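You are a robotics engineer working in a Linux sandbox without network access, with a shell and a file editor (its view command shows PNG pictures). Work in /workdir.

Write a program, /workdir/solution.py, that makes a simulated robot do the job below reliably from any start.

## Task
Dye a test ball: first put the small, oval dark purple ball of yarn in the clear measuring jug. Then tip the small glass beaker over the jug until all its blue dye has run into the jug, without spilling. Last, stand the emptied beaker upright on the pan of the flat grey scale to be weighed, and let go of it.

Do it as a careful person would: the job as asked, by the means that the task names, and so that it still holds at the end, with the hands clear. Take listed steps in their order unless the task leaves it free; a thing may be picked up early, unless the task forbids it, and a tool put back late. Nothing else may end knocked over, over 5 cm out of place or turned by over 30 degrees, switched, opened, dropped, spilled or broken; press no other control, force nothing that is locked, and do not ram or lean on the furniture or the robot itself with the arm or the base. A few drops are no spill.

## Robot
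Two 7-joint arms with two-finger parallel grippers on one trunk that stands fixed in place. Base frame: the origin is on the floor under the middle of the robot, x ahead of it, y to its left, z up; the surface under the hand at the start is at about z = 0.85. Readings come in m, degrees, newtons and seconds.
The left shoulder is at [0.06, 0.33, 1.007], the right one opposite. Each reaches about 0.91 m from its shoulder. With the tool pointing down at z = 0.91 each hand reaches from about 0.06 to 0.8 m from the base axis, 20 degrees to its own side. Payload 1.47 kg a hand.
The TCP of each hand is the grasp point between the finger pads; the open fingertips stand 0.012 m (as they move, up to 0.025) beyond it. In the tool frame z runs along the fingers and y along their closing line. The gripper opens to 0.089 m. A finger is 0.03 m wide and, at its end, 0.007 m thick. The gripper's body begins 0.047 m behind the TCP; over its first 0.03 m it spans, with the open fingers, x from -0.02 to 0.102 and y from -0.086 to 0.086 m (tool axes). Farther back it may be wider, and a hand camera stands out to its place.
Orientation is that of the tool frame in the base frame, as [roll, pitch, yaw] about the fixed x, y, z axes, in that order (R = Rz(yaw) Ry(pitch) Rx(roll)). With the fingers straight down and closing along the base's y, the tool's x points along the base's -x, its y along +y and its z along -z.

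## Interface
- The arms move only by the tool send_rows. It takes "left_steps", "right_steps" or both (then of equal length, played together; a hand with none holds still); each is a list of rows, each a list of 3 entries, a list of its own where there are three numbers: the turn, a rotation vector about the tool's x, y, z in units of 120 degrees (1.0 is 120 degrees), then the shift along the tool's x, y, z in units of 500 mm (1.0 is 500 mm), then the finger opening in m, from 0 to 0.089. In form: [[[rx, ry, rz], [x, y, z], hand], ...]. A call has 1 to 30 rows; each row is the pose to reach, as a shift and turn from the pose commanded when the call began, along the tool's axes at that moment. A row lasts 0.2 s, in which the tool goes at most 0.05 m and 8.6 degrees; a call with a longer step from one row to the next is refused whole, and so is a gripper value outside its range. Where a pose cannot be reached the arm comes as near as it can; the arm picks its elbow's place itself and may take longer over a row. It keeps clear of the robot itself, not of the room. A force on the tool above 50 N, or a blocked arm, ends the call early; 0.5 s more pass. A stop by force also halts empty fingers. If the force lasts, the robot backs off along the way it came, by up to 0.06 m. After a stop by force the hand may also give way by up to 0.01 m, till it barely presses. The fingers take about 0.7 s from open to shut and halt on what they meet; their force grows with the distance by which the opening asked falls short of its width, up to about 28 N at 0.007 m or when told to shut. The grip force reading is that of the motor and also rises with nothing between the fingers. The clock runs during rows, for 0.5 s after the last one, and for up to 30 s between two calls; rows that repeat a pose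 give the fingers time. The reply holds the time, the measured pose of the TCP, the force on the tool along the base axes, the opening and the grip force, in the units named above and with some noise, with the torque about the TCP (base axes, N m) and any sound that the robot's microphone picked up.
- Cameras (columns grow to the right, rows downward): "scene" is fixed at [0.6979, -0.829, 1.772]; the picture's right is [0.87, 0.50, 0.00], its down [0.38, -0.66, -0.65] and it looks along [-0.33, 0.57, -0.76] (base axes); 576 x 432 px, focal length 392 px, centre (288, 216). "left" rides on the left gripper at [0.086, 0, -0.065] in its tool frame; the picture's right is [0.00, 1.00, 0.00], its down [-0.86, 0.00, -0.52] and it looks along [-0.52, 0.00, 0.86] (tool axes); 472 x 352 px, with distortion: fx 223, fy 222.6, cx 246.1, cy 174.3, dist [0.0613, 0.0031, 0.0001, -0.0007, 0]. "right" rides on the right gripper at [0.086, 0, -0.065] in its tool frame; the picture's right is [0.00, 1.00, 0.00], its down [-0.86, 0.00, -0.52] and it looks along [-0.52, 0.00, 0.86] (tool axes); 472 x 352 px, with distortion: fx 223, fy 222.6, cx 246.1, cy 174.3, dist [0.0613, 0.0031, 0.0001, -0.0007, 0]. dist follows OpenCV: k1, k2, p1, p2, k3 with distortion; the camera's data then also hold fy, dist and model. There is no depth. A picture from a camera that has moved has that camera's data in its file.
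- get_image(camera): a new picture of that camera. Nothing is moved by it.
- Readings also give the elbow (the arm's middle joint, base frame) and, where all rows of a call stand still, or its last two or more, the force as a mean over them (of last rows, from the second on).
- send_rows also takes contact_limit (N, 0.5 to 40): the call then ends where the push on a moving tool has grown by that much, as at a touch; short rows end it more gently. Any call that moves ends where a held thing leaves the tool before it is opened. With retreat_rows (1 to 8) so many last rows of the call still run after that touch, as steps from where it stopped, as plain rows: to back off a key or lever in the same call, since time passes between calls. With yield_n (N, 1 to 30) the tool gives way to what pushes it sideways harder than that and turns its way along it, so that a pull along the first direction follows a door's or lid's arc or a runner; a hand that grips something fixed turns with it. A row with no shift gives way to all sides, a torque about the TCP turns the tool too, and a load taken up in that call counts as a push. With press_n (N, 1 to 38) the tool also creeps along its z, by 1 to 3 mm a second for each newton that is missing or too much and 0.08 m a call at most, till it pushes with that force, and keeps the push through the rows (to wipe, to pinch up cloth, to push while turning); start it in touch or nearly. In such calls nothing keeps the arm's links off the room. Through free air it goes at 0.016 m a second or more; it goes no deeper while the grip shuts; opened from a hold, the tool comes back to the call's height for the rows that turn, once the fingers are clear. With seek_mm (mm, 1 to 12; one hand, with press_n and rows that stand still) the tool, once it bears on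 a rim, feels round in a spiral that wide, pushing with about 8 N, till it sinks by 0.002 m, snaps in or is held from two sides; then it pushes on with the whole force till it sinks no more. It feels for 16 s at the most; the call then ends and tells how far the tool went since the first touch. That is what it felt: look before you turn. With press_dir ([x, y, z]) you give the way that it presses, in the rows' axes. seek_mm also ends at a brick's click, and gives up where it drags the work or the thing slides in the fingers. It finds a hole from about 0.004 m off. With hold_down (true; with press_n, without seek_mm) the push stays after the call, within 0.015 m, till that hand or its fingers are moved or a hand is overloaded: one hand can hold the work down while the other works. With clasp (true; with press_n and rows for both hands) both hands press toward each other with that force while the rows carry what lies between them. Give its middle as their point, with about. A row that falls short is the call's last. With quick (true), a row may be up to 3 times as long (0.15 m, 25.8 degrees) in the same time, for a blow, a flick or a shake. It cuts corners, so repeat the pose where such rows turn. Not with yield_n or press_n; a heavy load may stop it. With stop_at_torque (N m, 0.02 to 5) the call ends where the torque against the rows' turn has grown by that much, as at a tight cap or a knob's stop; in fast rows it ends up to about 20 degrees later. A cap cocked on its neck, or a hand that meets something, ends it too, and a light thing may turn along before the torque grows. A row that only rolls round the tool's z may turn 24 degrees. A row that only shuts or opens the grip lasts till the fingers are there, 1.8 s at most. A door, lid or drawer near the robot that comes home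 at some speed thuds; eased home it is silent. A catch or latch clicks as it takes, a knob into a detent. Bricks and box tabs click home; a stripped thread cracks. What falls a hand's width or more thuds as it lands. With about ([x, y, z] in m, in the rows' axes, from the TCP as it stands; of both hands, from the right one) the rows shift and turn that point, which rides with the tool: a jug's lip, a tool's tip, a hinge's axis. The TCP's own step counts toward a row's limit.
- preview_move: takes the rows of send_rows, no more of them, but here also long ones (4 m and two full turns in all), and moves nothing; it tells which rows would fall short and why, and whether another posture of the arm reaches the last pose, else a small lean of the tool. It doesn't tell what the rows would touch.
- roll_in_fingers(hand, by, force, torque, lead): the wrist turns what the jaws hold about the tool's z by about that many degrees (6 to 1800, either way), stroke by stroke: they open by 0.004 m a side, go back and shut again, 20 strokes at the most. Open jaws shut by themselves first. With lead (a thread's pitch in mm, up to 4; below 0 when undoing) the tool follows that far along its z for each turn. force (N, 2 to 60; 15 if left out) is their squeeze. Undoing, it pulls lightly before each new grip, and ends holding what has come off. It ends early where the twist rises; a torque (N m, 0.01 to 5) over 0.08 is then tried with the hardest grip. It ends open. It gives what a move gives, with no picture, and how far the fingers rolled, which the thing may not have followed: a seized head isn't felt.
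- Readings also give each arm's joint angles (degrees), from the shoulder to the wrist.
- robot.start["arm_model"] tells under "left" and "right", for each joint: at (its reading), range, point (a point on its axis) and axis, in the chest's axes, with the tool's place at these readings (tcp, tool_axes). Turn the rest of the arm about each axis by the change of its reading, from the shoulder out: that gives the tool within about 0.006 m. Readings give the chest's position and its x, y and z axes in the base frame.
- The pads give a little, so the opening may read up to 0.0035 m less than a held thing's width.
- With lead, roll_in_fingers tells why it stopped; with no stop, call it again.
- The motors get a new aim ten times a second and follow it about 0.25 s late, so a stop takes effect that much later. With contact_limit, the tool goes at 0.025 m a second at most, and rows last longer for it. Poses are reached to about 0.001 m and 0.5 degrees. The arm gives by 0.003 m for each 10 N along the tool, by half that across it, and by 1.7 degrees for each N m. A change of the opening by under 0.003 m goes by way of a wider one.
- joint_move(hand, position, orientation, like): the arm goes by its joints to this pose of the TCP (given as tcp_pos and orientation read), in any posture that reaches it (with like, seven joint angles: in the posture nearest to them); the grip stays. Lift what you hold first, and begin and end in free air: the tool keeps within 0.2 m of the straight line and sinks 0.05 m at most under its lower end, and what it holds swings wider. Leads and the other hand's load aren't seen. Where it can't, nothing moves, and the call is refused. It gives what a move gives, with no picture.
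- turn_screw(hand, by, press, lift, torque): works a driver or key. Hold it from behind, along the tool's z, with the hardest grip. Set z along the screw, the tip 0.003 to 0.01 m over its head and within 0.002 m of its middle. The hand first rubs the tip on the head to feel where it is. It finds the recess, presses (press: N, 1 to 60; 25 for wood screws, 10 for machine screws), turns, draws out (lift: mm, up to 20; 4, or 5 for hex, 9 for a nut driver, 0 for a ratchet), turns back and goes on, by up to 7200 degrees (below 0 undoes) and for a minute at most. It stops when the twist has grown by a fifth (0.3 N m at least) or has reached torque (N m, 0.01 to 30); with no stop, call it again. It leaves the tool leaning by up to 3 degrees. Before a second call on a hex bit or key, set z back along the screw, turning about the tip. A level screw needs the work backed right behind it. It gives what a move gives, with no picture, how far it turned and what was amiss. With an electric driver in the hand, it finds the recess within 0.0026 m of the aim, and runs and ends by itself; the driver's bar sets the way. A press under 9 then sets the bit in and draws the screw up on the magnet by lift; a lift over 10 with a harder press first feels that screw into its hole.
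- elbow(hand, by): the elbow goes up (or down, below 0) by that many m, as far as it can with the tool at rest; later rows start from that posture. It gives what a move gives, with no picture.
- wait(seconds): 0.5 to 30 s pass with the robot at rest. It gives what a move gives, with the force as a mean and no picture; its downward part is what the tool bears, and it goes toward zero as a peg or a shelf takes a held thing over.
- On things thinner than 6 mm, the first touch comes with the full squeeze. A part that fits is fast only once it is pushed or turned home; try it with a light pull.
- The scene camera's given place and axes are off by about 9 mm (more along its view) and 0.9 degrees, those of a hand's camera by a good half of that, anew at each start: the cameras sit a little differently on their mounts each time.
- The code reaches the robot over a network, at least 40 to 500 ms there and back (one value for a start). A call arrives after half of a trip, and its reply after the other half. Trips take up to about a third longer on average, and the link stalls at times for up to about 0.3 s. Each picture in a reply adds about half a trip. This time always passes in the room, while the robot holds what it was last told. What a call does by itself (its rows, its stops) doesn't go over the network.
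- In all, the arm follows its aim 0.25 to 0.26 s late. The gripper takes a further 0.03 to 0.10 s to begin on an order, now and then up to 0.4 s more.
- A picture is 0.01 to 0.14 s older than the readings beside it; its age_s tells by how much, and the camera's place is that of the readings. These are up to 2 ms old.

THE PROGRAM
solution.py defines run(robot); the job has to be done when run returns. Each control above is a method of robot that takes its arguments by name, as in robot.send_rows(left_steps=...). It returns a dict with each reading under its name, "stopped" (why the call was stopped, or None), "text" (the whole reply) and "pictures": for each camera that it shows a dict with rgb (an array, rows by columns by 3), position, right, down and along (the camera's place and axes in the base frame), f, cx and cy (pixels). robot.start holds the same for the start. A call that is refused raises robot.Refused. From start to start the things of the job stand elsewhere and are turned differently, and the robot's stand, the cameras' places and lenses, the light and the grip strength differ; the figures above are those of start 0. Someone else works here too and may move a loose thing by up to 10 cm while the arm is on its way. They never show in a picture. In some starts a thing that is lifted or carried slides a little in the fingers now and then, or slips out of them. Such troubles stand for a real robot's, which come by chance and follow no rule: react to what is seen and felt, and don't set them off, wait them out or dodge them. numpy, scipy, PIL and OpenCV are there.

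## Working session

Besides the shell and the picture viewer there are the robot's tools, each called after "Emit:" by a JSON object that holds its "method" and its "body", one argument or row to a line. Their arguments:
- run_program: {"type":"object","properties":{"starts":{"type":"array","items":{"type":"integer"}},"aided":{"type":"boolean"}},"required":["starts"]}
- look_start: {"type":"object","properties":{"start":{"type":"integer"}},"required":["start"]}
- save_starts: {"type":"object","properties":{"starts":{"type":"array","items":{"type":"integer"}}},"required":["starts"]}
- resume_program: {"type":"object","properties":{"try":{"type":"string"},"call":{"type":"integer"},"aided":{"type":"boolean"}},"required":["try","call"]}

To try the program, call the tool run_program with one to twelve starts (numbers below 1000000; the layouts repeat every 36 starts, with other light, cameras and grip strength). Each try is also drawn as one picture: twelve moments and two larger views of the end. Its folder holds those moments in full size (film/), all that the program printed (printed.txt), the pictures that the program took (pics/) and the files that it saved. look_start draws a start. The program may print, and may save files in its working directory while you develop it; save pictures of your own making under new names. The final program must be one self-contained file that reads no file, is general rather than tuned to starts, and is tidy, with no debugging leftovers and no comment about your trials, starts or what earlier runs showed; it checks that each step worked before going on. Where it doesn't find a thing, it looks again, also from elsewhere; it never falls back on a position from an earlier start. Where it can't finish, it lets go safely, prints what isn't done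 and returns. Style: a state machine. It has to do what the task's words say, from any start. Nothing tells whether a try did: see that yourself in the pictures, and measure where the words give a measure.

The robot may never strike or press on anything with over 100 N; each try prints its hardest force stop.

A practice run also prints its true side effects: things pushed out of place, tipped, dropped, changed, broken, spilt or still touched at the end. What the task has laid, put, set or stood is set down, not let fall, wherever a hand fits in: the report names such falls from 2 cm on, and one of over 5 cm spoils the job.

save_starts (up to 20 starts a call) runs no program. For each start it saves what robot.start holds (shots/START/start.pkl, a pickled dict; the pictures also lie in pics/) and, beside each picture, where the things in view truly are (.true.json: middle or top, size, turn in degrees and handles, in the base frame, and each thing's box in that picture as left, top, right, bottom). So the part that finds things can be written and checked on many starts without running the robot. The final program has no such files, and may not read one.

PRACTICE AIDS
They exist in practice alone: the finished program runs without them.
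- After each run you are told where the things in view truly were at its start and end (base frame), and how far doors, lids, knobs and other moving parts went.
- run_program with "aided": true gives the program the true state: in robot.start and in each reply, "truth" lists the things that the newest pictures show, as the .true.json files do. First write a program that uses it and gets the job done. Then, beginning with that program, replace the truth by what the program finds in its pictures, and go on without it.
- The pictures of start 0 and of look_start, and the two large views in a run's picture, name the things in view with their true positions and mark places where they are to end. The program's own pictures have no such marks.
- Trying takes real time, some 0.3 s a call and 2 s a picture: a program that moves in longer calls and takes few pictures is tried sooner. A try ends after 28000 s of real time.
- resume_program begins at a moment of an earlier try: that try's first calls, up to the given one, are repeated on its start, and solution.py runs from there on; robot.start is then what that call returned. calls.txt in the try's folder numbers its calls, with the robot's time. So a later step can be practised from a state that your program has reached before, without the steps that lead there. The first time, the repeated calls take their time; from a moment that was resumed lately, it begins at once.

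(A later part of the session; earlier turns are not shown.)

```bash
cd /workdir; cat src/c_find.py
```

```text
# ---------------------------------------------------------------- finding things

def ball_shape():
    along = np.linspace(-0.5, 0.5, 13)
    rings = [circle(BALL_RADIUS * np.sqrt(1 - (t / 0.6) ** 2), t * BALL_LENGTH, 20) for t in along]
    return np.concatenate(rings)[:, ::-1] + BALL_RADIUS * UP


def scale_shape():
    corner = circle(SCALE_CORNER, count=32)
    inner = np.array([SCALE_LENGTH, SCALE_WIDTH, 0]) / 2 - SCALE_CORNER
    return corner + np.sign(corner) * inner + (SCALE_TOP - TABLE) * UP


BALL_SHAPE, SCALE_SHAPE = ball_shape(), scale_shape()
DYE_SHAPE = np.concatenate([circle(DYE_RADIUS, DYE_FLOOR), circle(DYE_RADIUS, DYE_LEVEL)])
COMPASS = circle(1.0, count=24)[:, :2]


def purple(view, least=0.27):
    return (view.blue + 1.3 * view.red > least) & (view.blue > 0.2) & (view.red > -0.13) & (view.red < 0.2)


def dye_blue(view, darkest=-2.0):
    """Vivid blue, with the paler and the shaded blue round it."""
    bluish = (view.red < 0.0) & (view.blue > 0.42) & (view.blue + view.light > darkest)
    return ndimage.binary_propagation(bluish & (view.blue > 0.7), mask=bluish)


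def pale_grey(view):
    return (abs(view.red + 0.18) < 0.1) & (abs(view.blue - 0.25) < 0.14) & (view.light > 0.15)


def patches(mask, operation, width):
    """The outline pixels of each patch of a mask, after closing its gaps or opening it by this width."""
    disc = cv2.getStructuringElement(cv2.MORPH_ELLIPSE, (width, width))
    found = cv2.findContours(cv2.morphologyEx(mask, operation, disc), cv2.RETR_EXTERNAL, cv2.CHAIN_APPROX_NONE)[0]
    return [outline[:, 0] for outline in found if cv2.contourArea(outline) >= 25]


def outlines(mask):
    """Yield the outline of each patch of a mask twice: nearly as it is, and without its spurs."""
    for rough in patches(mask.astype(np.uint8), cv2.MORPH_CLOSE, 3):
        filled = cv2.fillPoly(np.zeros(mask.shape, np.uint8), [rough], 1)
        for width in {3, 3 + 2 * int(np.sqrt(cv2.contourArea(rough)) / 12)}:
            yield from patches(filled, cv2.MORPH_OPEN, width)


def extents(pixels):
    """How far a set of pixels reaches in each direction of the picture."""
    return (pixels @ COMPASS.T).max(0)


def fit_patches(view, mask, shape, tolerance):
    """Yield (doubt, place) for each patch of the mask whose outline is that of the shape resting on the table."""
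    for outline in outlines(mask):
        cut_off = (outline == 0).any() or (outline == np.array(mask.shape[::-1]) - 1).any()
        level = view.locate(outline, TABLE + shape[:, 2].mean())[:, :2]
        middle = view.locate(outline.mean(0), TABLE + shape[:, 2].mean())[:2]
        if cut_off or (middle < AREA_LOW).any() or (middle > AREA_HIGH).any():
            continue
        size = view.pixel_size(at_height(middle, TABLE))

        def misfit(pose):
            drawn = view.project(Place(at_height(pose, TABLE), pose[2]).put(shape))
            return extents(drawn) - extents(outline) - 0.4

        start = [*middle, bearing(np.linalg.eigh(np.cov(level.T))[1][:, 1])]
        if np.abs(misfit(start)).mean() * size > 0.02:
            continue
        fit = least_squares(misfit, start, x_scale=[0.01, 0.01, 20], loss="soft_l1")
        error = np.sqrt(np.mean(fit.fun ** 2)) * size
        if error < tolerance and cv2.contourArea(outline) > 0.8 * cv2.contourArea(cv2.convexHull(outline)):
            yield error + size, Place(at_height(fit.x, TABLE), fit.x[2])


def surest(sightings):
    return min(sightings, key=lambda sighting: sighting[0], default=(None, None))[1]


def find_ball(views):
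    return surest(found for view in views for found in fit_patches(view, purple(view), BALL_SHAPE, 0.003))


def find_beaker(views):
    """The full beaker by its dye, with the shaded side or, where dark blue yarn adjoins that, without it."""
    return surest(found for view in views for darkest in (-2.0, 0.3)
                  for found in fit_patches(view, dye_blue(view, darkest), DYE_SHAPE, 0.003))


def find_scale(views):
    """The scale, turned so that its own x runs from the display to the pan."""
    display = np.linspace([DISPLAY_OFFSET, -0.025, 0], [DISPLAY_OFFSET, 0.025, 0], 20) + (SCALE_TOP - TABLE) * UP
    sightings = []
    for view in views:
        for doubt, place in fit_patches(view, pale_grey(view), SCALE_SHAPE, 0.006):
            ends = (place, Place(place.foot, place.yaw + 180))
            green = [-view.sample(view.red + view.blue, end.put(display)[None])[0].mean() for end in ends]
            clarity = np.ptp(green)
            sightings.append((doubt - 0.05 * min(clarity, 0.08), Place(place.foot, ends[np.argmax(green)].yaw, clarity)))
    return surest(sightings)


@dataclass
class Vessel:
    """A clear vessel, which shows only by its edges."""
    foot_radius: float
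    rim_radius: float
    height: float

    def edges(self, eyes):
        """Its rim, the near side of its foot and its two flanks, as seen from each of these points; in its own axes."""
        front = bearing(eyes.T)[:, None]
        flare = self.rim_radius - self.foot_radius
        level_radius = self.foot_radius + flare * eyes[:, 2] / self.height
        flank = np.degrees(np.arccos(np.clip(level_radius / (np.hypot(*eyes.T[:2]) + 1e-6), -1, 1)))[:, None]
        rise = np.linspace(0, 1, 13)[:, None]
        rim = self.rim_radius * heading(np.linspace(0, 360, 37))[None] + self.height * UP
        foot = self.foot_radius * heading(front + np.linspace(-80, 80, 13))
        return [rim, foot] + [heading(front + side * flank) * (self.foot_radius + flare * rise) + self.height * rise * UP
                              for side in (-1, 1)]

    def clarity(self, views, feet):
        """How clearly the views show it standing at each of these points: above 1 leaves no doubt."""
        shown = [view.shows([feet[:, None] + edge for edge in self.edges(view.place - feet)]) for view in views]
        return np.linalg.norm(np.maximum(np.array(shown) - 0.2, 0), axis=0) / 0.35

    def find(self, views, feet):
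        """Where it stands, at or near one of these points, or None."""
        if not len(feet):
            return None
        foot, best = best_of(lambda rows: self.clarity(views, rows), feet, (0.002, 0.002, 0), 3)
        return foot if best > 1 else None


JUG = Vessel(JUG_FOOT_RADIUS, JUG_RADIUS, JUG_HEIGHT)
BEAKER = Vessel(BEAKER_RADIUS - 0.001, BEAKER_RADIUS, BEAKER_HEIGHT)


def turned_jug(views, foot):
    """The jug at this point, turned so that its own x runs along the handle and away from the spout."""
    from_spout = np.linspace(-30, 30, 13)
    radius = JUG_RADIUS + (JUG_SPOUT_REACH - JUG_RADIUS) * np.exp(-(from_spout / 19) ** 2)
    spout = radius[:, None] * heading(180 + from_spout) + JUG_HEIGHT * UP
    bow = np.array([(0.061, 0, 0.135), (0.072, 0, 0.135), (0.083, 0, 0.134), (0.094, 0, 0.127),
                    (0.099, 0, 0.112), (0.099, 0, 0.09), (0.098, 0, 0.07), (0.098, 0, 0.05)])
    lines = [spout] + [ndimage.zoom(bow, (2, 1), order=1) + [0, side, 0] for side in (-0.0105, 0.0105)]
    yaws = np.arange(0, 360, 2.0)
    turned = [np.array([Place(foot, yaw).put(line) for yaw in yaws]) for line in lines]
    clarity = sum(np.maximum(view.shows(turned), 0) ** 2 for view in views)
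    return Place(foot, yaws[clarity.argmax()], clarity.max() - np.percentile(clarity, 90))


def find_jug(views):
    """The jug by its edges, among the places where something veils the wood from every view."""
    grid = table_grid(0.004)
    bare = [np.mean([view.sample(view.bare, grid + z * UP)[0] for z in (0.02, 0.05, 0.08, 0.11)], 0) for view in views]
    foot = JUG.find(views, grid[np.max(bare, 0) < 0.6])
    return None if foot is None else turned_jug(views, foot)


def over_scale(points, scale, margin=0.0):
    offsets = abs((points - scale.foot) @ rotation(scale.yaw * UP))[..., :2]
    return (offsets < [SCALE_LENGTH / 2 + margin, SCALE_WIDTH / 2 + margin]).all(-1)


def find_empty_beaker(views, near, scale):
    """The empty beaker by its edges, standing on the table or the scale near this point."""
    steps = np.arange(-0.18, 0.18, 0.003)
    feet = at_height(near, TABLE) + lattice(steps, steps, [0.0])
    feet[over_scale(feet, scale), 2] = SCALE_TOP
    foot = BEAKER.find(views, feet)
    return None if foot is None else Place(foot)


def scale_has_left(views, scale):
    """Whether bare wood shows where the scale was, which tells even when an arm hides most of it."""
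    top = scale.put(lattice(np.linspace(-0.09, 0.09, 10), np.linspace(-0.07, 0.07, 8), [SCALE_TOP - TABLE]))
    return any(view.sample(view.bare, top[None])[0].mean() > 0.12 for view in views)


def share_in_jug(view, mask, jug, height):
    """How much of the jug's inside, at this height, the mask covers."""
    return view.sample(mask, jug.put([circle(radius, height) for radius in (0.01, 0.02, 0.03, 0.04)]))[0].mean()


def clutter_distances(views, things, cell=0.01):
    """A grid over the table of the distance to whatever else lies on it: all that hides the wood from every view."""
    grid = table_grid(cell)
    hidden = grid[..., 0] > OWN_STAND
    for view in views:
        smooth = cv2.blur(abs(view.light - cv2.blur(view.light, (7, 7))), (9, 9)) < 0.06
        hidden &= view.sample(cv2.blur(view.bare * 1.0, (5, 5)) * smooth, grid)[0] < 0.7
    for name, reach in (("ball", 0.055), ("beaker", 0.065), ("jug", 0.11)):
        hidden &= np.linalg.norm(grid - things[name].foot, axis=-1) > reach
    hidden = ndimage.binary_fill_holes(ndimage.binary_opening(hidden & ~over_scale(grid, things["scale"], 0.025)))
    height = np.minimum(0.04 + ndimage.distance_transform_edt(hidden) * cell, 0.14) * hidden
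    height[over_scale(grid, things["scale"], cell)] = SCALE_TOP - TABLE
    return ndimage.distance_transform_edt(np.arange(0, 0.3, cell) >= height[..., None]) * cell
```

```bash
cd /workdir; cat src/d_arm.py
```

```text
# ---------------------------------------------------------------- arms
#
# A hand's pose is a "station": x, y, z, azimuth, pitch, lean.  The fingers point
# along the azimuth and down by the pitch (90 is straight down), with the camera
# trailing.  The azimuth is not wrapped, so it also tells how the wrist is wound.

OPEN, SHUT = 0.089, 0.0
GRIP_PITCH = 40.0                       # the pitch at which a held beaker is upright
TRAVEL = JUG_TOP + 0.11                 # hands and loads cross the table at this height
BRISK, GENTLE, SLOW, CREEP = (0.04, 7.0), (0.022, 5.0), (0.008, 4.0), (0.003, 1.0)     # metres and degrees a row
MAST = (-0.09, 0.0, 0.03, 2.0)           # the post between the arms: x, y, radius, top
FINGERS_DOWN = np.diag([-1.0, 1.0, -1.0])
GRIP_TO_TOOL = rotation([0, GRIP_PITCH - 90, 0]) @ FINGERS_DOWN


class Trouble(Exception):
    """A step did not go as planned."""


def station(point, azimuth, pitch=90.0, lean=0.0):
    return np.array([*point, azimuth, pitch, lean], float)


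def shifted_by(pose, shift):
    return station(pose[:3] + shift, *pose[3:])


def raised_to(pose, z):
    return station(at_height(pose, z), *pose[3:])


def grip_axes(pose):
    """Axes that ride with the hand and are ahead, left and up when it holds a beaker upright."""
    return rotation(pose[3] * UP) @ rotation([-pose[5], pose[4] - GRIP_PITCH, 0])


def tool_axes(pose):
    return grip_axes(pose) @ GRIP_TO_TOOL


def sweep(start, stations, pace):
    """One station a row, through the given ones, easing in and out of each leg."""
    path = []
    for goal in stations:
        change = goal - start
        length = max(np.linalg.norm(change[:3]) / pace[0], np.linalg.norm(change[3:]) / pace[1])
        if length > 0.01:
            rows = np.arange(int(np.ceil(length)) + 2)
            done = np.cumsum(np.minimum(np.minimum(rows, rows[::-1]) + 1, 3))
            path += [start + change * part for part in done / done[-1]]
        start = goal
    return path


def hand_spheres(opening):
    """The hand as spheres in the tool frame: x, y, z, radius."""
    side = np.array([[0, opening / 2 + 0.002, 0.008, 0.016], [0, opening / 2 + 0.004, -0.015, 0.016],
                     [0, opening / 2 + 0.022, -0.04, 0.012], [0, 0.04 + 0.39 * opening, -0.035 - 0.31 * opening, 0.014],
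                     [0, 0.025, -0.07, 0.032], [0, 0.02, -0.105, 0.036]])
    middle = [[0, 0, -0.145, 0.045], [0, 0, -0.19, 0.045], [0, 0, -0.24, 0.055],
              [-0.038, 0, -0.095, 0.027], [0.09, 0, -0.075, 0.024], [0.06, 0, -0.1, 0.012]]
    return np.concatenate([side, side * [1, -1, 1, 1], middle])


def placed(spheres, origin, axes):
    return np.column_stack([origin + spheres[:, :3] @ axes.T, spheres[:, 3]])


def gap_to_posts(spheres, posts):
    """The least gap between spheres and upright cylinders (x, y, radius, top)."""
    posts = np.array(posts)
    aside = np.linalg.norm(spheres[:, None, :2] - posts[:, :2], axis=-1) - posts[:, 2]
    above = spheres[:, None, 2] - posts[:, 3]
    return (np.hypot(np.maximum(aside, 0), np.maximum(above, 0)) - spheres[:, 3:]).min()


class Hand:
    """One arm: its kinematics, the station last commanded, and its moves."""

    def __init__(self, robot, name, readings):
        self.robot, self.name, self.readings = robot, name, readings
        model = robot.start["arm_model"][name]
        chest, axes = np.array(readings["chest position"]), np.array(readings["chest axes"])
        self.rest, self.limits = np.array(model["at"]), np.array(model["range"])
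        self.points, self.axes = chest + np.array(model["point"]) @ axes, np.array(model["axis"]) @ axes
        self.tcp, self.tool = chest + np.array(model["tcp"]) @ axes, (np.array(model["tool_axes"]) @ axes).T
        self.shoulder = self.points[0]
        self.opening = OPEN
        self.at = self.measured(180 + self.rest[6] * self.axes[6, 2])

    def read(self, what):
        return np.array(self.readings[f"{self.name}_{what}"])

    def measured(self, near_azimuth=None):
        """The station that the readings show."""
        near_azimuth = self.at[3] if near_azimuth is None else near_azimuth
        roll, pitch, yaw = self.read("orientation")
        axes = rotation(yaw * UP) @ rotation([0, pitch, 0]) @ rotation([roll, 0, 0]) @ GRIP_TO_TOOL.T
        swing = np.cross(axes[2], UP)
        swing *= np.degrees(np.arctan2(np.linalg.norm(swing), axes[2, 2])) / max(np.linalg.norm(swing), 1e-9)
        azimuth = bearing((axes @ rotation(-swing))[:, 0])
        azimuth += 360 * round((near_azimuth - azimuth) / 360)
        return station(self.read("tcp_pos"), azimuth, GRIP_PITCH + swing[1], -swing[0])

    def facing(self, point, turn):
        """The azimuth that is turned so far from the line from the shoulder; at 180 the wrist is unwound."""
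        return bearing(point - self.shoulder) + turn

    def forward(self, joints):
        """The tool's place and axes, and each joint's point and axis."""
        turn, shift, points, axes = np.eye(3), np.zeros(3), [], []
        for point, axis, angle in zip(self.points, self.axes, joints - self.rest):
            points.append(turn @ point + shift)
            axes.append(turn @ axis)
            turn = turn @ rotation(axis * angle)
            shift = points[-1] - turn @ point
        return turn @ self.tcp + shift, turn @ self.tool, np.array(points), np.array(axes)

    def postures(self, path):
        """The joint angles by which the arm follows a path with the least motion, or None if it can't."""
        joints, postures = self.read("joint angles"), []
        for pose in path:
            wanted = tool_axes(pose)
            for _ in range(4):
                tcp, tool, points, axes = self.forward(joints)
                error = np.concatenate([pose[:3] - tcp, 0.3 * np.radians(rotation_vector(wanted @ tool.T))])
                slopes = np.vstack([np.cross(axes, tcp - points).T, 0.3 * axes.T])
                joints = joints + np.degrees(slopes.T @ np.linalg.solve(slopes @ slopes.T + 1e-5 * np.eye(6), error))
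                if np.linalg.norm(error) < 0.003:
                    break
            else:
                return None
            if self.play(joints) < 0:
                return None
            postures.append(joints)
        return np.array(postures)

    def play(self, joints):
        """How far the nearest joint is from its end, counting a stretched elbow as one."""
        return min((joints - self.limits[:, 0]).min(), (self.limits[:, 1] - joints).min(), joints[..., 3].min() - 25)

    def spheres(self, joints):
        """The arm's links and the hand as spheres in the base frame."""
        tcp, tool, points, _ = self.forward(joints)
        links = np.concatenate([np.linspace(points[1], points[3], 4), np.linspace(points[3], points[4], 5)[1:]])
        return np.column_stack([links, np.full(len(links), 0.07)]), placed(hand_spheres(self.opening), tcp, tool)

    def rows(self, path):
        """A path as the robot's rows; a turn that goes on past 180 degrees keeps its direction."""
        axes, turn, rows = tool_axes(self.at), np.zeros(3), []
        for pose in path:
            last, turn = turn, rotation_vector(axes.T @ tool_axes(pose))
            if np.linalg.norm(turn - last) > 180:
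                turn *= 1 - 360 / np.linalg.norm(turn)
            rows.append([(turn / 120).tolist(), ((pose - self.at)[:3] @ axes / 0.5).tolist(), self.opening])
        return {f"{self.name}_steps": rows}

    def reaches(self, path):
        """Whether the robot itself says that it can follow the path."""
        picks = [self.at, *path][::-(len(path) // 30 + 1)][::-1]
        return "fall short" not in self.robot.preview_move(**self.rows(picks))["text"]

    def send(self, path, **options):
        """Follow the path; return why the hand did not get to its end, or None."""
        while path:
            turned = np.cumsum(np.linalg.norm(np.diff([self.at, *path[:30]], axis=0)[:, 3:], axis=1))
            part, path = path[:np.sum(turned < 170)], path[np.sum(turned < 170):]
            reply = self.robot.send_rows(**self.rows(part), **options)
            self.readings.update(reply)
            reached = self.measured((self.at[3] + part[-1][3]) / 2)
            lag = max(np.linalg.norm((reached - part[-1])[:3]) / 0.003,
                      np.linalg.norm(rotation_vector(tool_axes(reached).T @ tool_axes(part[-1]))) / 1.3)
            self.at = reached if reply["stopped"] or lag > 1 else part[-1]
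            if reply["stopped"] or lag > 4:
                return reply["stopped"] or "it fell short"
            if path and lag > 1:
                path = part[-1:] + path
        return None

    def follow(self, path, **options):
        stopped = self.send(path, **options)
        if stopped:
            raise Trouble(f"the {self.name} hand's move ended early: {stopped}")

    def move(self, *stations, pace=BRISK, **options):
        self.follow(sweep(self.at, stations, pace), **options)

    def rise(self, pace=GENTLE):
        self.move(raised_to(self.at, max(self.at[2], TRAVEL)), pace=pace)

    def grip(self, opening):
        self.opening = min(float(opening), OPEN)
        self.follow([self.at] * 2)

    def holds(self, narrowest, widest):
        return self.opening == SHUT and narrowest < self.read("grip_width") < widest

    def load(self, seconds=1.0):
        """The weight that the hand bears, in newtons."""
        self.readings.update(self.robot.wait(seconds=seconds))
        return -self.read("mean force")[2]

    def route(self, goal, pace=BRISK, via=()):
        """A path that rises, crosses the table above the things on it, and sinks to the goal."""
        ends = [raised_to(pose, max(pose[2], TRAVEL)) for pose in (self.at, goal)]
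        return sweep(self.at, [ends[0], *via, ends[1], goal], pace)


# ---------------------------------------------------------------- the beaker in the hand

GRIP_HEIGHT, GRIP_SETBACK = 0.071, 0.004    # the TCP above the beaker's foot, and short of its axis
HANG_DEPTH = 0.118                          # the farthest that its foot can slide below the TCP
POUR_TILT, POUR_STEP = 120.0, 4.0           # brisk enough that the dye doesn't creep down the outside
DRY_ROWS = 10                               # no dye runs out during so many rows of the pour
DRAIN_SECONDS = 3.0
POUR_GAP, LIP_SETBACK = 0.018, 0.015        # the room left over the jug's rim, and the lip short of its middle
BEAKER_SHAPE = np.concatenate([circle(BEAKER_RADIUS), circle(BEAKER_RADIUS + 0.002, BEAKER_HEIGHT)])


@dataclass
class Hold:
    """How the beaker sits in the fingers: its foot ahead of and below the TCP, and its tilt about their line."""
    ahead: float = GRIP_SETBACK
    below: float = GRIP_HEIGHT
    tilt: float = 0.0

    def put(self, points, pose):
        """Points given in the beaker's own axes, in the base frame, with the hand at this station."""
        turn = grip_axes(pose) @ rotation([0, self.tilt, 0])
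        return pose[:3] + (np.asarray(points) + [self.ahead, 0, -self.below]) @ turn.T

    def upright_at(self, foot, azimuth):
        """The station that holds the beaker upright with its foot at this point."""
        pose = station(np.zeros(3), azimuth, GRIP_PITCH - self.tilt)
        return shifted_by(pose, foot - self.put(np.zeros(3), pose))

    def pouring(self, jug, azimuth, side):
        """The path that tips the beaker, `side` degrees left of ahead, with its lip over the jug and all above the rim."""
        lip = BEAKER_RADIUS * heading(side) + BEAKER_HEIGHT * UP
        spot = jug.foot - LIP_SETBACK * heading(azimuth + side)
        path = []
        for tilt in np.arange(0, POUR_TILT + 1, POUR_STEP):
            ahead, left, _ = tilt * heading(side)
            pose = station(np.zeros(3), azimuth, GRIP_PITCH - self.tilt + ahead, left)
            hand = placed(hand_spheres(2 * BEAKER_RADIUS), pose[:3], tool_axes(pose))
            lowest = min(self.put(BEAKER_SHAPE, pose)[:, 2].min(), (hand[:, 2] - hand[:, 3]).min())
            path.append(shifted_by(pose, at_height(spot - self.put(lip, pose), JUG_TOP + POUR_GAP - lowest)))
        return path

    @property
    def secure(self):
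        return self.below < GRIP_HEIGHT + 0.014 and abs(self.ahead) < 0.014 and abs(self.tilt) < 18


def find_hold(view, pose, before):
    """How the beaker sits in the hand at this station, from its edges in that hand's view; None if they don't show.

    A hold that differs much from the one before has to show more clearly.
    """
    def clarity(rows):
        feet = rows[:, :3] * [1, 1, -1]
        turns = grip_axes(pose) @ Rotation.from_euler("yx", rows[:, 3:], degrees=True).as_matrix()
        edges = BEAKER.edges((view.place - pose[:3]) @ turns - feet)
        shown = view.shows([pose[:3] + (feet[:, None] + edge) @ turns.transpose(0, 2, 1) for edge in edges])
        change = np.hypot((rows[:, 2] - before.below) / 0.025, (rows[:, 3] - before.tilt) / 20)
        return shown - 0.1 * np.minimum(change, 1)

    rows = lattice(np.arange(-0.011, 0.022, 0.003), (-0.002, 0, 0.002), np.arange(0.066, HANG_DEPTH, 0.0015),
                   np.arange(-27, 22, 3.0), (-8, 0, 8))
    rows = rows[(rows[:, 4] == 0) | (rows[:, 2] > BEAKER_HEIGHT + 0.008)]     # it leans only when held by its rim
    (ahead, _, below, tilt, _), best = best_of(clarity, rows, (0.0015, 0.001, 0.001, 1.5, 0), 8)
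    return Hold(ahead, below, tilt) if best > 0.36 else None
```

```bash
cd /workdir; head -c 28000 src/e_job.py
```

```text
# ---------------------------------------------------------------- the job

class State(Enum):
    """Each state is run by the method of Job that it names, which returns the next state."""
    SURVEY = "survey"
    REACH_BALL = "reach_ball"
    GRASP_BALL = "grasp_ball"
    CARRY_BALL = "carry_ball"
    LOWER_BALL = "lower_ball"
    CHECK_BALL = "check_ball"
    REACH_BEAKER = "reach_beaker"
    GRASP_BEAKER = "grasp_beaker"
    CARRY_DYE = "carry_dye"
    PUT_BACK = "put_back"
    POUR = "pour"
    CHECK_DYE = "check_dye"
    CARRY_BEAKER = "carry_beaker"
    SET_DOWN = "set_down"
    CHECK_BEAKER = "check_beaker"
    RECOVER = "recover"
    GIVE_UP = "give_up"
    END = "end"


MOST_VISITS = 8
FINDERS = {"ball": find_ball, "jug": find_jug, "beaker": find_beaker, "scale": find_scale}
BALL_WIDTHS, BEAKER_WIDTHS = (0.01, 0.066), (0.06, 0.08)    # what the fingers read on each
BALL_OPENING, BALL_GRIP = 0.076, TABLE + 0.035
BALL_RELEASE = JUG_TOP - 0.022                              # as deep as the knuckles let the fingers into the jug
STANDOFF = 0.095                                            # the open fingers come onto the beaker from this far
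ARMS_APART = 0.04                                           # the robot lets its arms come no nearer to each other
TOUCH = 3.0                                                 # newtons
SAME_PLACE, ON_PAN, NEARBY = 0.008, 0.035, 0.15
LOOKOUTS = {
    "left": [station((0.35, 0.14, 1.26), 180, 110), station((0.45, 0.40, 1.24), 200, 115),
             station((0.48, 0.12, 1.20), 150, 100)],
    "right": [station((0.37, -0.20, 1.26), 180, 112), station((0.55, -0.40, 1.22), 170, 120),
              station((0.46, -0.16, 1.20), 210, 100)],
}


class Job:
    def __init__(self, robot):
        self.robot = robot
        readings = dict(robot.start)
        self.left, self.right = self.hands = [Hand(robot, name, readings) for name in HANDS]
        self.cameras = {name: Camera() for name in CAMERAS}
        self.views = {name: View(self.cameras[name], robot.start["pictures"][name]) for name in CAMERAS}
        self.surveyed = [self.views[name] for name in HANDS]
        self.things = {}
        self.clutter = None
        self.hold, self.first_width = Hold(), None
        self.pour_side = 0.0
        self.last_choice, self.setbacks = None, Counter()
        self.ball_in_jug = self.emptied = self.dye_in_jug = self.on_scale = False

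    def run(self):
        state, visits = State.SURVEY, Counter()
        while state is not State.END:
            visits[state] += 1
            if visits[state] > MOST_VISITS:
                print(f"{state.value}: tried {MOST_VISITS} times")
                state = State.GIVE_UP
            try:
                state = getattr(self, state.value)()
            except (Trouble, self.robot.Refused) as trouble:
                print(f"{state.value}: {trouble}")
                self.setbacks[self.last_choice] += 1
                state = State.END if state is State.GIVE_UP else State.RECOVER
        steps = {"the ball in the jug": self.ball_in_jug, "the dye poured into the jug": self.dye_in_jug,
                 "the beaker standing on the scale": self.on_scale}
        undone = [step for step, done in steps.items() if not done]
        print("Not done: " + ", ".join(undone) if undone else "Done: " + ", ".join(steps))

    # -- looking

    def look(self):
        for name, camera in self.cameras.items():
            self.views[name] = View(camera, self.robot.get_image(camera=name)["pictures"][name])

    def recalibrate(self, *views):
        calibrate([*views, *self.surveyed], list(self.cameras.values()))

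    def sight(self, name, within=np.inf):
        """Whether the latest views show a thing, so near to where it was; if so, its place is noted."""
        views, before = list(self.views.values()), self.things.get(name)
        if name == "beaker" and self.emptied:
            place = find_empty_beaker(views, before.foot, self.things["scale"])
        else:
            place = FINDERS[name](views)
        if place is None or before and apart(place.foot, before.foot) > within:
            return False
        if before and apart(place.foot, before.foot) < SAME_PLACE and before.yaw_clarity > place.yaw_clarity:
            place = Place(place.foot, before.yaw, before.yaw_clarity)
        self.things[name] = place
        return True

    def search(self, name):
        """Find a thing in the latest views, and failing that from each lookout that a free hand can get to."""
        lookouts = [(hand, LOOKOUTS[hand.name][i]) for i in range(3) for hand in self.hands if hand.opening != SHUT]
        while not self.sight(name):
            if not lookouts:
                raise Trouble(f"the {name} is nowhere to be seen")
            hand, lookout = lookouts.pop(0)
            if self.strain(hand, hand.route(lookout)) < np.inf:
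                hand.follow(hand.route(lookout))
                self.look()
        return self.things[name]

    def as_expected(self, target, *others):
        """Look again; tell whether the target shows where it was and none of the others shows elsewhere."""
        before = dict(self.things)
        self.look()
        seen = [name for name in (target, *others) if self.sight(name)]
        return target in seen and all(apart(self.things[name].foot, before[name].foot) < SAME_PLACE for name in seen)

    def scale_as_expected(self):
        before = self.pan()
        if self.sight("scale", NEARBY):
            return apart(self.pan(), before) < 2 * SAME_PLACE
        return not scale_has_left(self.views.values(), self.things["scale"])

    def measure_hold(self):
        """Note how the beaker now sits in the fingers."""
        if not self.right.holds(*BEAKER_WIDTHS):
            raise Trouble("the beaker is no longer in the fingers")
        self.hold = find_hold(self.views["right"], self.right.measured(), self.hold) or self.hold

    def hold_is_secure(self):
        self.measure_hold()
        return self.hold.secure and abs(self.right.read("grip_width") - self.first_width) < 0.005

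    def pan(self):
        return self.things["scale"].put([PAN_OFFSET, 0, SCALE_TOP - TABLE])

    # -- planning

    def posts(self):
        """The mast and the jug with its spout and handle, as upright cylinders."""
        if "jug" not in self.things:
            return [MAST]
        parts = ((0, JUG_RADIUS), (0.02 - JUG_SPOUT_REACH, 0.02), (0.07, 0.014), (JUG_HANDLE_REACH - 0.012, 0.015))
        return [MAST] + [(*self.things["jug"].put([out, 0, 0])[:2], radius, JUG_TOP) for out, radius in parts]

    def strain(self, hand, path):
        """How awkward a path is: 0 with ample room for the joints and round the arm, infinite if it can't be taken."""
        if not path:
            return 0.0
        postures = hand.postures(path)
        if postures is None:
            return np.inf
        links, palm = (np.concatenate(part) for part in zip(*map(hand.spheres, postures[::-2])))
        whole = np.concatenate([links, palm])
        other = self.left if hand is self.right else self.right
        beside = np.concatenate(other.spheres(other.read("joint angles"))) + [0, 0, 0, ARMS_APART]
        gaps = [gap_to_posts(whole, self.posts()),
                gap_to_posts(palm, [(*arm.shoulder[:2], 0.07, arm.shoulder[2] + 0.06) for arm in self.hands]),
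                (np.linalg.norm(whole[:, None, :3] - beside[:, :3], axis=-1) - whole[:, 3:] - beside[:, 3]).min(),
                (links[:, 2] - links[:, 3]).min() - TABLE]
        if self.clutter is not None:
            cells = (whole[:, :3] - at_height(AREA_LOW, TABLE)).T / 0.01
            gaps.append((ndimage.map_coordinates(self.clutter, cells, order=1, cval=1.0) - whole[:, 3]).min())
        if "beaker" in self.things and self.right.opening != SHUT:
            beaker = self.things["beaker"].foot
            post = (*beaker[:2], BEAKER_RADIUS + 0.005, beaker[2] + BEAKER_HEIGHT)
            gaps.append(gap_to_posts(whole if hand is self.left else links, [post]))
        if min(gaps) < 0.004:
            return np.inf
        swing = np.abs(np.diff(postures, axis=0, prepend=postures[:1])).max()
        shortfalls = (1 - min(gaps) / 0.04, 1 - hand.play(postures) / 15, swing / 15 - 1)
        return 4 * sum(max(shortfall, 0) ** 2 for shortfall in shortfalls)

    def choose(self, hand, options, path_of, purpose):
        """Of (dislike, option) pairs, the option whose path is best all told and which the robot can follow."""
        queue = sorted((dislike + self.setbacks[purpose, i] / 2, False, i) for i, (dislike, _) in enumerate(options))
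        while queue and queue[0][0] < np.inf:
            cost, rated, i = heappop(queue)
            option = options[i][1]
            if not rated:
                heappush(queue, (cost + self.strain(hand, path_of(*option)), True, i))
            elif hand.reaches(path_of(*option)):
                self.last_choice = purpose, i
                return option
        raise Trouble(f"no clear way {purpose}")

    # -- moves that several states share

    def watch_jug(self, hand):
        """Take a free hand out of the other's way, to where its camera sees the jug."""
        jug, side = self.things["jug"].foot, np.sign(hand.shoulder[1])

        def path_of(angle, distance):
            point = at_height(jug + distance * heading(side * angle), JUG_TOP + 0.26)
            goal = station(point, 180 + side * angle, 72)
            return hand.route(goal) if np.abs(goal - hand.at).max() > 0.02 else []

        options = [(abs(angle - 75) / 100 + abs(distance - 0.34) * 5, (angle, distance))
                   for angle in (45, 60, 75, 90, 105, 120) for distance in (0.28, 0.34, 0.4)]
        hand.follow(path_of(*self.choose(hand, options, path_of, "to watch the jug")))

    def hover_over_jug(self):
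        """Bring the left hand over the jug, turned so that it can also sink to it."""
        hand, jug = self.left, self.things["jug"].foot

        def path_of(turn, pitch, z=JUG_TOP + 0.065):
            return hand.route(station(at_height(jug, z), hand.facing(jug, turn), pitch), GENTLE)

        options = [(abs(turn - 180) / 200 + abs(pitch - 90) / 20, (turn, pitch))
                   for turn in (120, 150, 180, 210, 240) for pitch in (90, 105, 120)]
        hand.follow(path_of(*self.choose(hand, options, path_of, "to the jug"), TRAVEL))

    def beaker_approach(self, azimuth, pitch):
        """The stations by which the open right hand comes from above, at this pitch, down onto the beaker."""
        grip = Hold().upright_at(self.things["beaker"].foot, azimuth)
        short = shifted_by(grip, -STANDOFF * tool_axes(grip)[:, 2])
        above = station(at_height(short, TRAVEL), azimuth, pitch)
        return [above, (above + short) / 2, short, (short + grip) / 2, grip]

    def carrying(self, goal, detour):
        """A path for the beaker; with a detour it turns near the shoulder, where the wrist has room."""
        hand = self.right
        near = at_height(hand.shoulder + 0.33 * heading(bearing(goal[:3] + hand.at[:3] - 2 * hand.shoulder)), TRAVEL)
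        return hand.route(goal, GENTLE, [station(near, *hand.at[3:]), station(near, *goal[3:])] if detour else [])

    def bring_over(self, spot):
        """Carry the beaker over a spot, turned so that the hand can set it down there and draw back to the robot."""
        hand = self.right
        hand.move(raised_to(hand.at, max(hand.at[2], JUG_TOP + 0.025 + self.hold.below)), pace=SLOW)

        def path_of(azimuth, detour):
            goal = self.hold.upright_at(spot, azimuth)
            back = shifted_by(goal, -STANDOFF * tool_axes(goal)[:, 2])
            return self.carrying(goal, detour) + sweep(goal, [back, raised_to(back, TRAVEL)], BRISK)

        options = [(abs(hand.facing(spot, turn) - hand.at[3]) / 500 + detour / 2 - heading(turn)[0],
                    (hand.facing(spot, turn), detour)) for turn in range(40, 330, 20) for detour in (False, True)]
        azimuth, detour = self.choose(hand, options, path_of, "to set the beaker down")
        hand.follow(self.carrying(raised_to(self.hold.upright_at(spot, azimuth), TRAVEL), detour))

    def stand_beaker(self, spot):
        """Lower the beaker until the spot under it takes its weight, let go and draw back."""
        hand = self.right
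        goal = self.hold.upright_at(spot, hand.at[3])
        hand.move(raised_to(goal, min(hand.at[2], spot[2] + HANG_DEPTH + 0.015)), pace=GENTLE)
        for _ in range(5):
            hand.send(sweep(hand.at, [raised_to(goal, spot[2] + GRIP_HEIGHT - 0.012)], CREEP), contact_limit=TOUCH)
            if hand.load() < 0.45:
                break
            hand.move(shifted_by(hand.at, -0.0005 * UP), pace=CREEP)
            if hand.load() < 0.45:
                break
        else:
            raise Trouble("nothing takes the beaker's weight")
        self.things["beaker"] = Place(spot)
        hand.grip(OPEN)
        back = shifted_by(hand.at, -STANDOFF * tool_axes(hand.at)[:, 2])
        hand.move(back, raised_to(back, TRAVEL), pace=GENTLE)

    def overlook_pan(self, distance):
        """Point the right hand's camera down at the pan, from this far short of it."""
        hand, pan = self.right, self.pan()

        def path_of(azimuth, nearer, pitch, detour):
            point = pan - nearer * heading(hand.facing(pan, 0)) - distance * heading(azimuth)
            return self.carrying(station(at_height(point, TRAVEL + distance / 3), azimuth, pitch), detour)

        options = [(abs(azimuth - hand.at[3]) / 300 + nearer * 3 + (85 - pitch) / 40 + detour / 2,
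                    (azimuth, nearer, pitch, detour))
                   for azimuth in (hand.facing(pan, 40), hand.facing(pan, 300))
                   for nearer in (0.0, 0.04, 0.08, 0.12) for pitch in (70, 85) for detour in (False, True)]
        hand.follow(path_of(*self.choose(hand, options, path_of, "to look at the scale")))
        self.look()

    # -- states

    def survey(self):
        for hand in sorted(self.hands, key=lambda hand: -abs(hand.at[1])):
            hand.follow(hand.route(LOOKOUTS[hand.name][0]))
        self.look()
        self.surveyed[2:] = self.views.values()
        self.recalibrate()
        for name in [name for name in FINDERS if not self.sight(name)]:
            self.search(name)
        self.clutter = clutter_distances(self.surveyed, self.things)
        return State.REACH_BALL

    def reach_ball(self):
        hand = self.left
        self.search("jug")
        ball = self.search("ball")
        self.watch_jug(self.right)
        hand.opening = BALL_OPENING

        def path_of(azimuth, pitch, z=BALL_GRIP):
            return hand.route(station(at_height(ball.foot, z), azimuth, pitch))

        options = [(abs(azimuth + skew - hand.facing(ball.foot, 180)) / 300 + abs(skew) / 30 + abs(pitch - 90) / 40,
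                    (azimuth + skew, pitch))
                   for azimuth in ball.yaw % 180 + np.array([-180, 0, 180, 360])
                   for skew in range(-60, 61, 15) for pitch in (55, 70, 90, 110, 125)]
        hand.follow(path_of(*self.choose(hand, options, path_of, "to the ball"), JUG_TOP + 0.05))
        return State.GRASP_BALL if self.as_expected("ball", "jug", "beaker") else State.REACH_BALL

    def grasp_ball(self):
        hand = self.left
        for z in (BALL_GRIP + 0.06, BALL_GRIP):
            hand.move(station(at_height(self.things["ball"].foot, z), *hand.at[3:]), contact_limit=TOUCH)
            if not self.as_expected("ball", "jug", "beaker"):
                hand.rise()
                self.look()
                return State.REACH_BALL
        hand.grip(SHUT)
        hand.rise()
        if not hand.holds(*BALL_WIDTHS):
            raise Trouble("the ball is not in the fingers")
        return State.CARRY_BALL

    def carry_ball(self):
        self.search("jug")
        self.watch_jug(self.right)
        self.hover_over_jug()
        return State.LOWER_BALL if self.as_expected("jug") else State.CARRY_BALL

    def lower_ball(self):
        hand = self.left
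        for z in (JUG_TOP + 0.055, BALL_RELEASE):
            hand.move(station(at_height(self.things["jug"].foot, z), *hand.at[3:]), contact_limit=TOUCH)
            if not self.as_expected("jug"):
                hand.rise()
                self.look()
                return State.CARRY_BALL
        hand.grip(hand.read("grip_width") + 0.025)
        hand.rise()
        return State.CHECK_BALL

    def check_ball(self):
        self.hover_over_jug()
        self.left.grip(OPEN)
        if not self.as_expected("jug"):
            self.search("jug")
            self.watch_jug(self.right)
            return State.CHECK_BALL
        view = self.views["left"]
        self.ball_in_jug = share_in_jug(view, purple(view, 0.15), self.things["jug"], 0.025) > 0.1
        return State.REACH_BEAKER if self.ball_in_jug else State.REACH_BALL

    def reach_beaker(self):
        hand = self.right
        self.search("jug")
        self.watch_jug(self.left)
        self.look()
        beaker = self.search("beaker").foot
        self.watch_jug(self.left)

        def path_of(azimuth, pitch):
            above, *down = self.beaker_approach(azimuth, pitch)
            return hand.route(above) + sweep(above, down + [raised_to(down[-1], TRAVEL)], BRISK)

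        options = [(abs(turn - 85) / 250 + (pitch == 90) / 20, (hand.facing(beaker, turn), pitch))
                   for turn in range(25, 345, 15) for pitch in (65, 90)]
        hand.follow(hand.route(self.beaker_approach(*self.choose(hand, options, path_of, "to the beaker"))[0]))
        return State.GRASP_BEAKER if self.as_expected("beaker", "jug") else State.REACH_BEAKER

    def grasp_beaker(self):
        hand = self.right
        azimuth, pitch = hand.at[3:5]
        for step in range(1, 5):
            hand.move(self.beaker_approach(azimuth, pitch)[step], contact_limit=TOUCH)
            if not self.as_expected("beaker", "jug"):
                hand.rise()
                return State.REACH_BEAKER
            if step == 2:    # the table's grain from close by tells the camera's shift from its turn
                self.recalibrate(self.views["right"])
                self.sight("beaker")
        hand.grip(SHUT)
        if not hand.holds(*BEAKER_WIDTHS):
            raise Trouble("the fingers did not close on the beaker")
        self.hold, self.first_width = Hold(), hand.read("grip_width")
        hand.rise(SLOW)
        self.look()
        return State.CARRY_BEAKER if self.emptied else State.CARRY_DYE

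    def carry_dye(self):
        hand = self.right
        if not self.hold_is_secure():
            return State.PUT_BACK
        jug = self.search("jug")
        self.watch_jug(self.left)

        def path_of(azimuth, side, detour):
            pouring = self.hold.pouring(jug, azimuth, side)
            return self.carrying(pouring[0], detour) + pouring

        options = [(abs(hand.facing(jug.foot, turn) - hand.at[3]) / 300 + abs(side) / 100 + detour / 2,
                    (hand.facing(jug.foot, turn), side, detour))
                   for turn in range(40, 330, 20) for side in (-55, -30, 0, 30, 55) for detour in (False, True)]
        azimuth, self.pour_side, detour = self.choose(hand, options, path_of, "to pour")
        hand.follow(self.carrying(raised_to(self.hold.pouring(jug, azimuth, self.pour_side)[0], TRAVEL), detour))
        return State.POUR if self.as_expected("jug") and self.hold_is_secure() else State.CARRY_DYE

    def put_back(self):
        spot = self.things["beaker"].foot
        if apart(self.right.at, spot) > BEAKER_RADIUS:
            self.bring_over(spot)
        self.stand_beaker(spot)
        return State.REACH_BEAKER

    def pour(self):
        hand, azimuth = self.right, self.right.at[3]
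        pouring = self.hold.pouring(self.things["jug"], azimuth, self.pour_side)
        hand.follow(sweep(hand.at, pouring[:1], SLOW) + pouring[1:DRY_ROWS + 1])
        if not self.as_expected("jug"):
            raise Trouble("the jug is no longer under the beaker")
        self.measure_hold()
        pouring = self.hold.pouring(self.things["jug"], azimuth, self.pour_side)
        hand.follow(sweep(hand.at, [pouring[DRY_ROWS]], SLOW) + pouring[DRY_ROWS + 1:])
        hand.load(DRAIN_SECONDS)
        hand.follow([shifted_by(pose, min(row, 15) * 0.001 * UP) for row, pose in enumerate(pouring[-2::-1], 1)])
        return State.CHECK_DYE

    def check_dye(self):
        self.look()
        self.measure_hold()
        view = self.views["right"]
        floor = self.hold.put([circle(radius, 0.003) for radius in (0.01, 0.02, 0.027)], self.right.at)
        self.emptied = view.sample(dye_blue(view), floor)[0].mean() < 0.3
        if not self.emptied:
            return State.CARRY_DYE
        self.dye_in_jug = any(share_in_jug(view, (view.blue > 0.42) & (view.red < -0.1), self.things["jug"], 0.012) > 0.08
                              for view in self.views.values())
        return State.CARRY_BEAKER

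    def carry_beaker(self):
        if not self.sight("scale", NEARBY) and not self.scale_as_expected():
            self.overlook_pan(0.15)
            self.search("scale")
        self.bring_over(self.pan())
        return State.SET_DOWN

    def set_down(self):
        for height in (0.13, 0.062):
            self.right.move(self.hold.upright_at(self.pan() + height * UP, self.right.at[3]), pace=GENTLE)
            self.look()
            self.measure_hold()
            if not self.scale_as_expected():
                return State.CARRY_BEAKER
        self.stand_beaker(self.pan())
        return State.CHECK_BEAKER

    def check_beaker(self):
        self.overlook_pan(0.02)
        self.sight("scale", NEARBY)
        self.on_scale = apart(self.search("beaker").foot, self.pan()) < ON_PAN
        return State.END if self.on_scale else State.REACH_BEAKER

    def recover(self):
        """Bring the hands up, and go on from the step that the things in them call for."""
        has_ball, has_beaker = self.left.holds(*BALL_WIDTHS), self.right.holds(*BEAKER_WIDTHS)
        if has_beaker:
            self.right.move(station(at_height(self.right.at, TRAVEL), self.right.at[3], GRIP_PITCH - self.hold.tilt),
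                            pace=GENTLE)
        elif self.right.opening == SHUT:
            self.things["beaker"] = Place(at_height(self.right.at, TABLE))
        for hand, full in zip(self.hands, (has_ball, has_beaker)):
            hand.rise()
            if not full and hand.opening != OPEN:
                hand.grip(OPEN)
        if self.clutter is None:
            return State.SURVEY
        self.look()
        if not self.ball_in_jug:
            if has_ball:
                return State.CARRY_BALL
            on_table = self.sight("ball") and apart(self.things["ball"].foot, self.things["jug"].foot) > JUG_RADIUS
            return State.REACH_BALL if on_table else State.CHECK_BALL
        if has_beaker:
            return State.CARRY_BEAKER if self.emptied else State.CHECK_DYE
        near_pan = self.emptied and apart(self.things["beaker"].foot, self.pan()) < SCALE_LENGTH / 2
        return State.CHECK_BEAKER if near_pan else State.REACH_BEAKER

    def give_up(self):
        """Put what the hands hold back where it was taken from."""
        if self.left.holds(*BALL_WIDTHS):
            spot = at_height(self.things["ball"].foot, BALL_GRIP + 0.005)
            goal = station(spot, self.left.facing(spot, 180))
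            self.left.follow(self.left.route(raised_to(goal, TRAVEL), GENTLE))
            self.left.send(sweep(self.left.at, [goal], GENTLE), contact_limit=TOUCH)
            self.left.grip(BALL_OPENING)
        if self.right.holds(*BEAKER_WIDTHS):
            self.put_back()
        for hand in self.hands:
            hand.rise()
        return State.END


def run(robot):
    Job(robot).run()
```

```bash
cd /workdir; tail -c +28001 src/e_job.py
```

```text
(no output)
```

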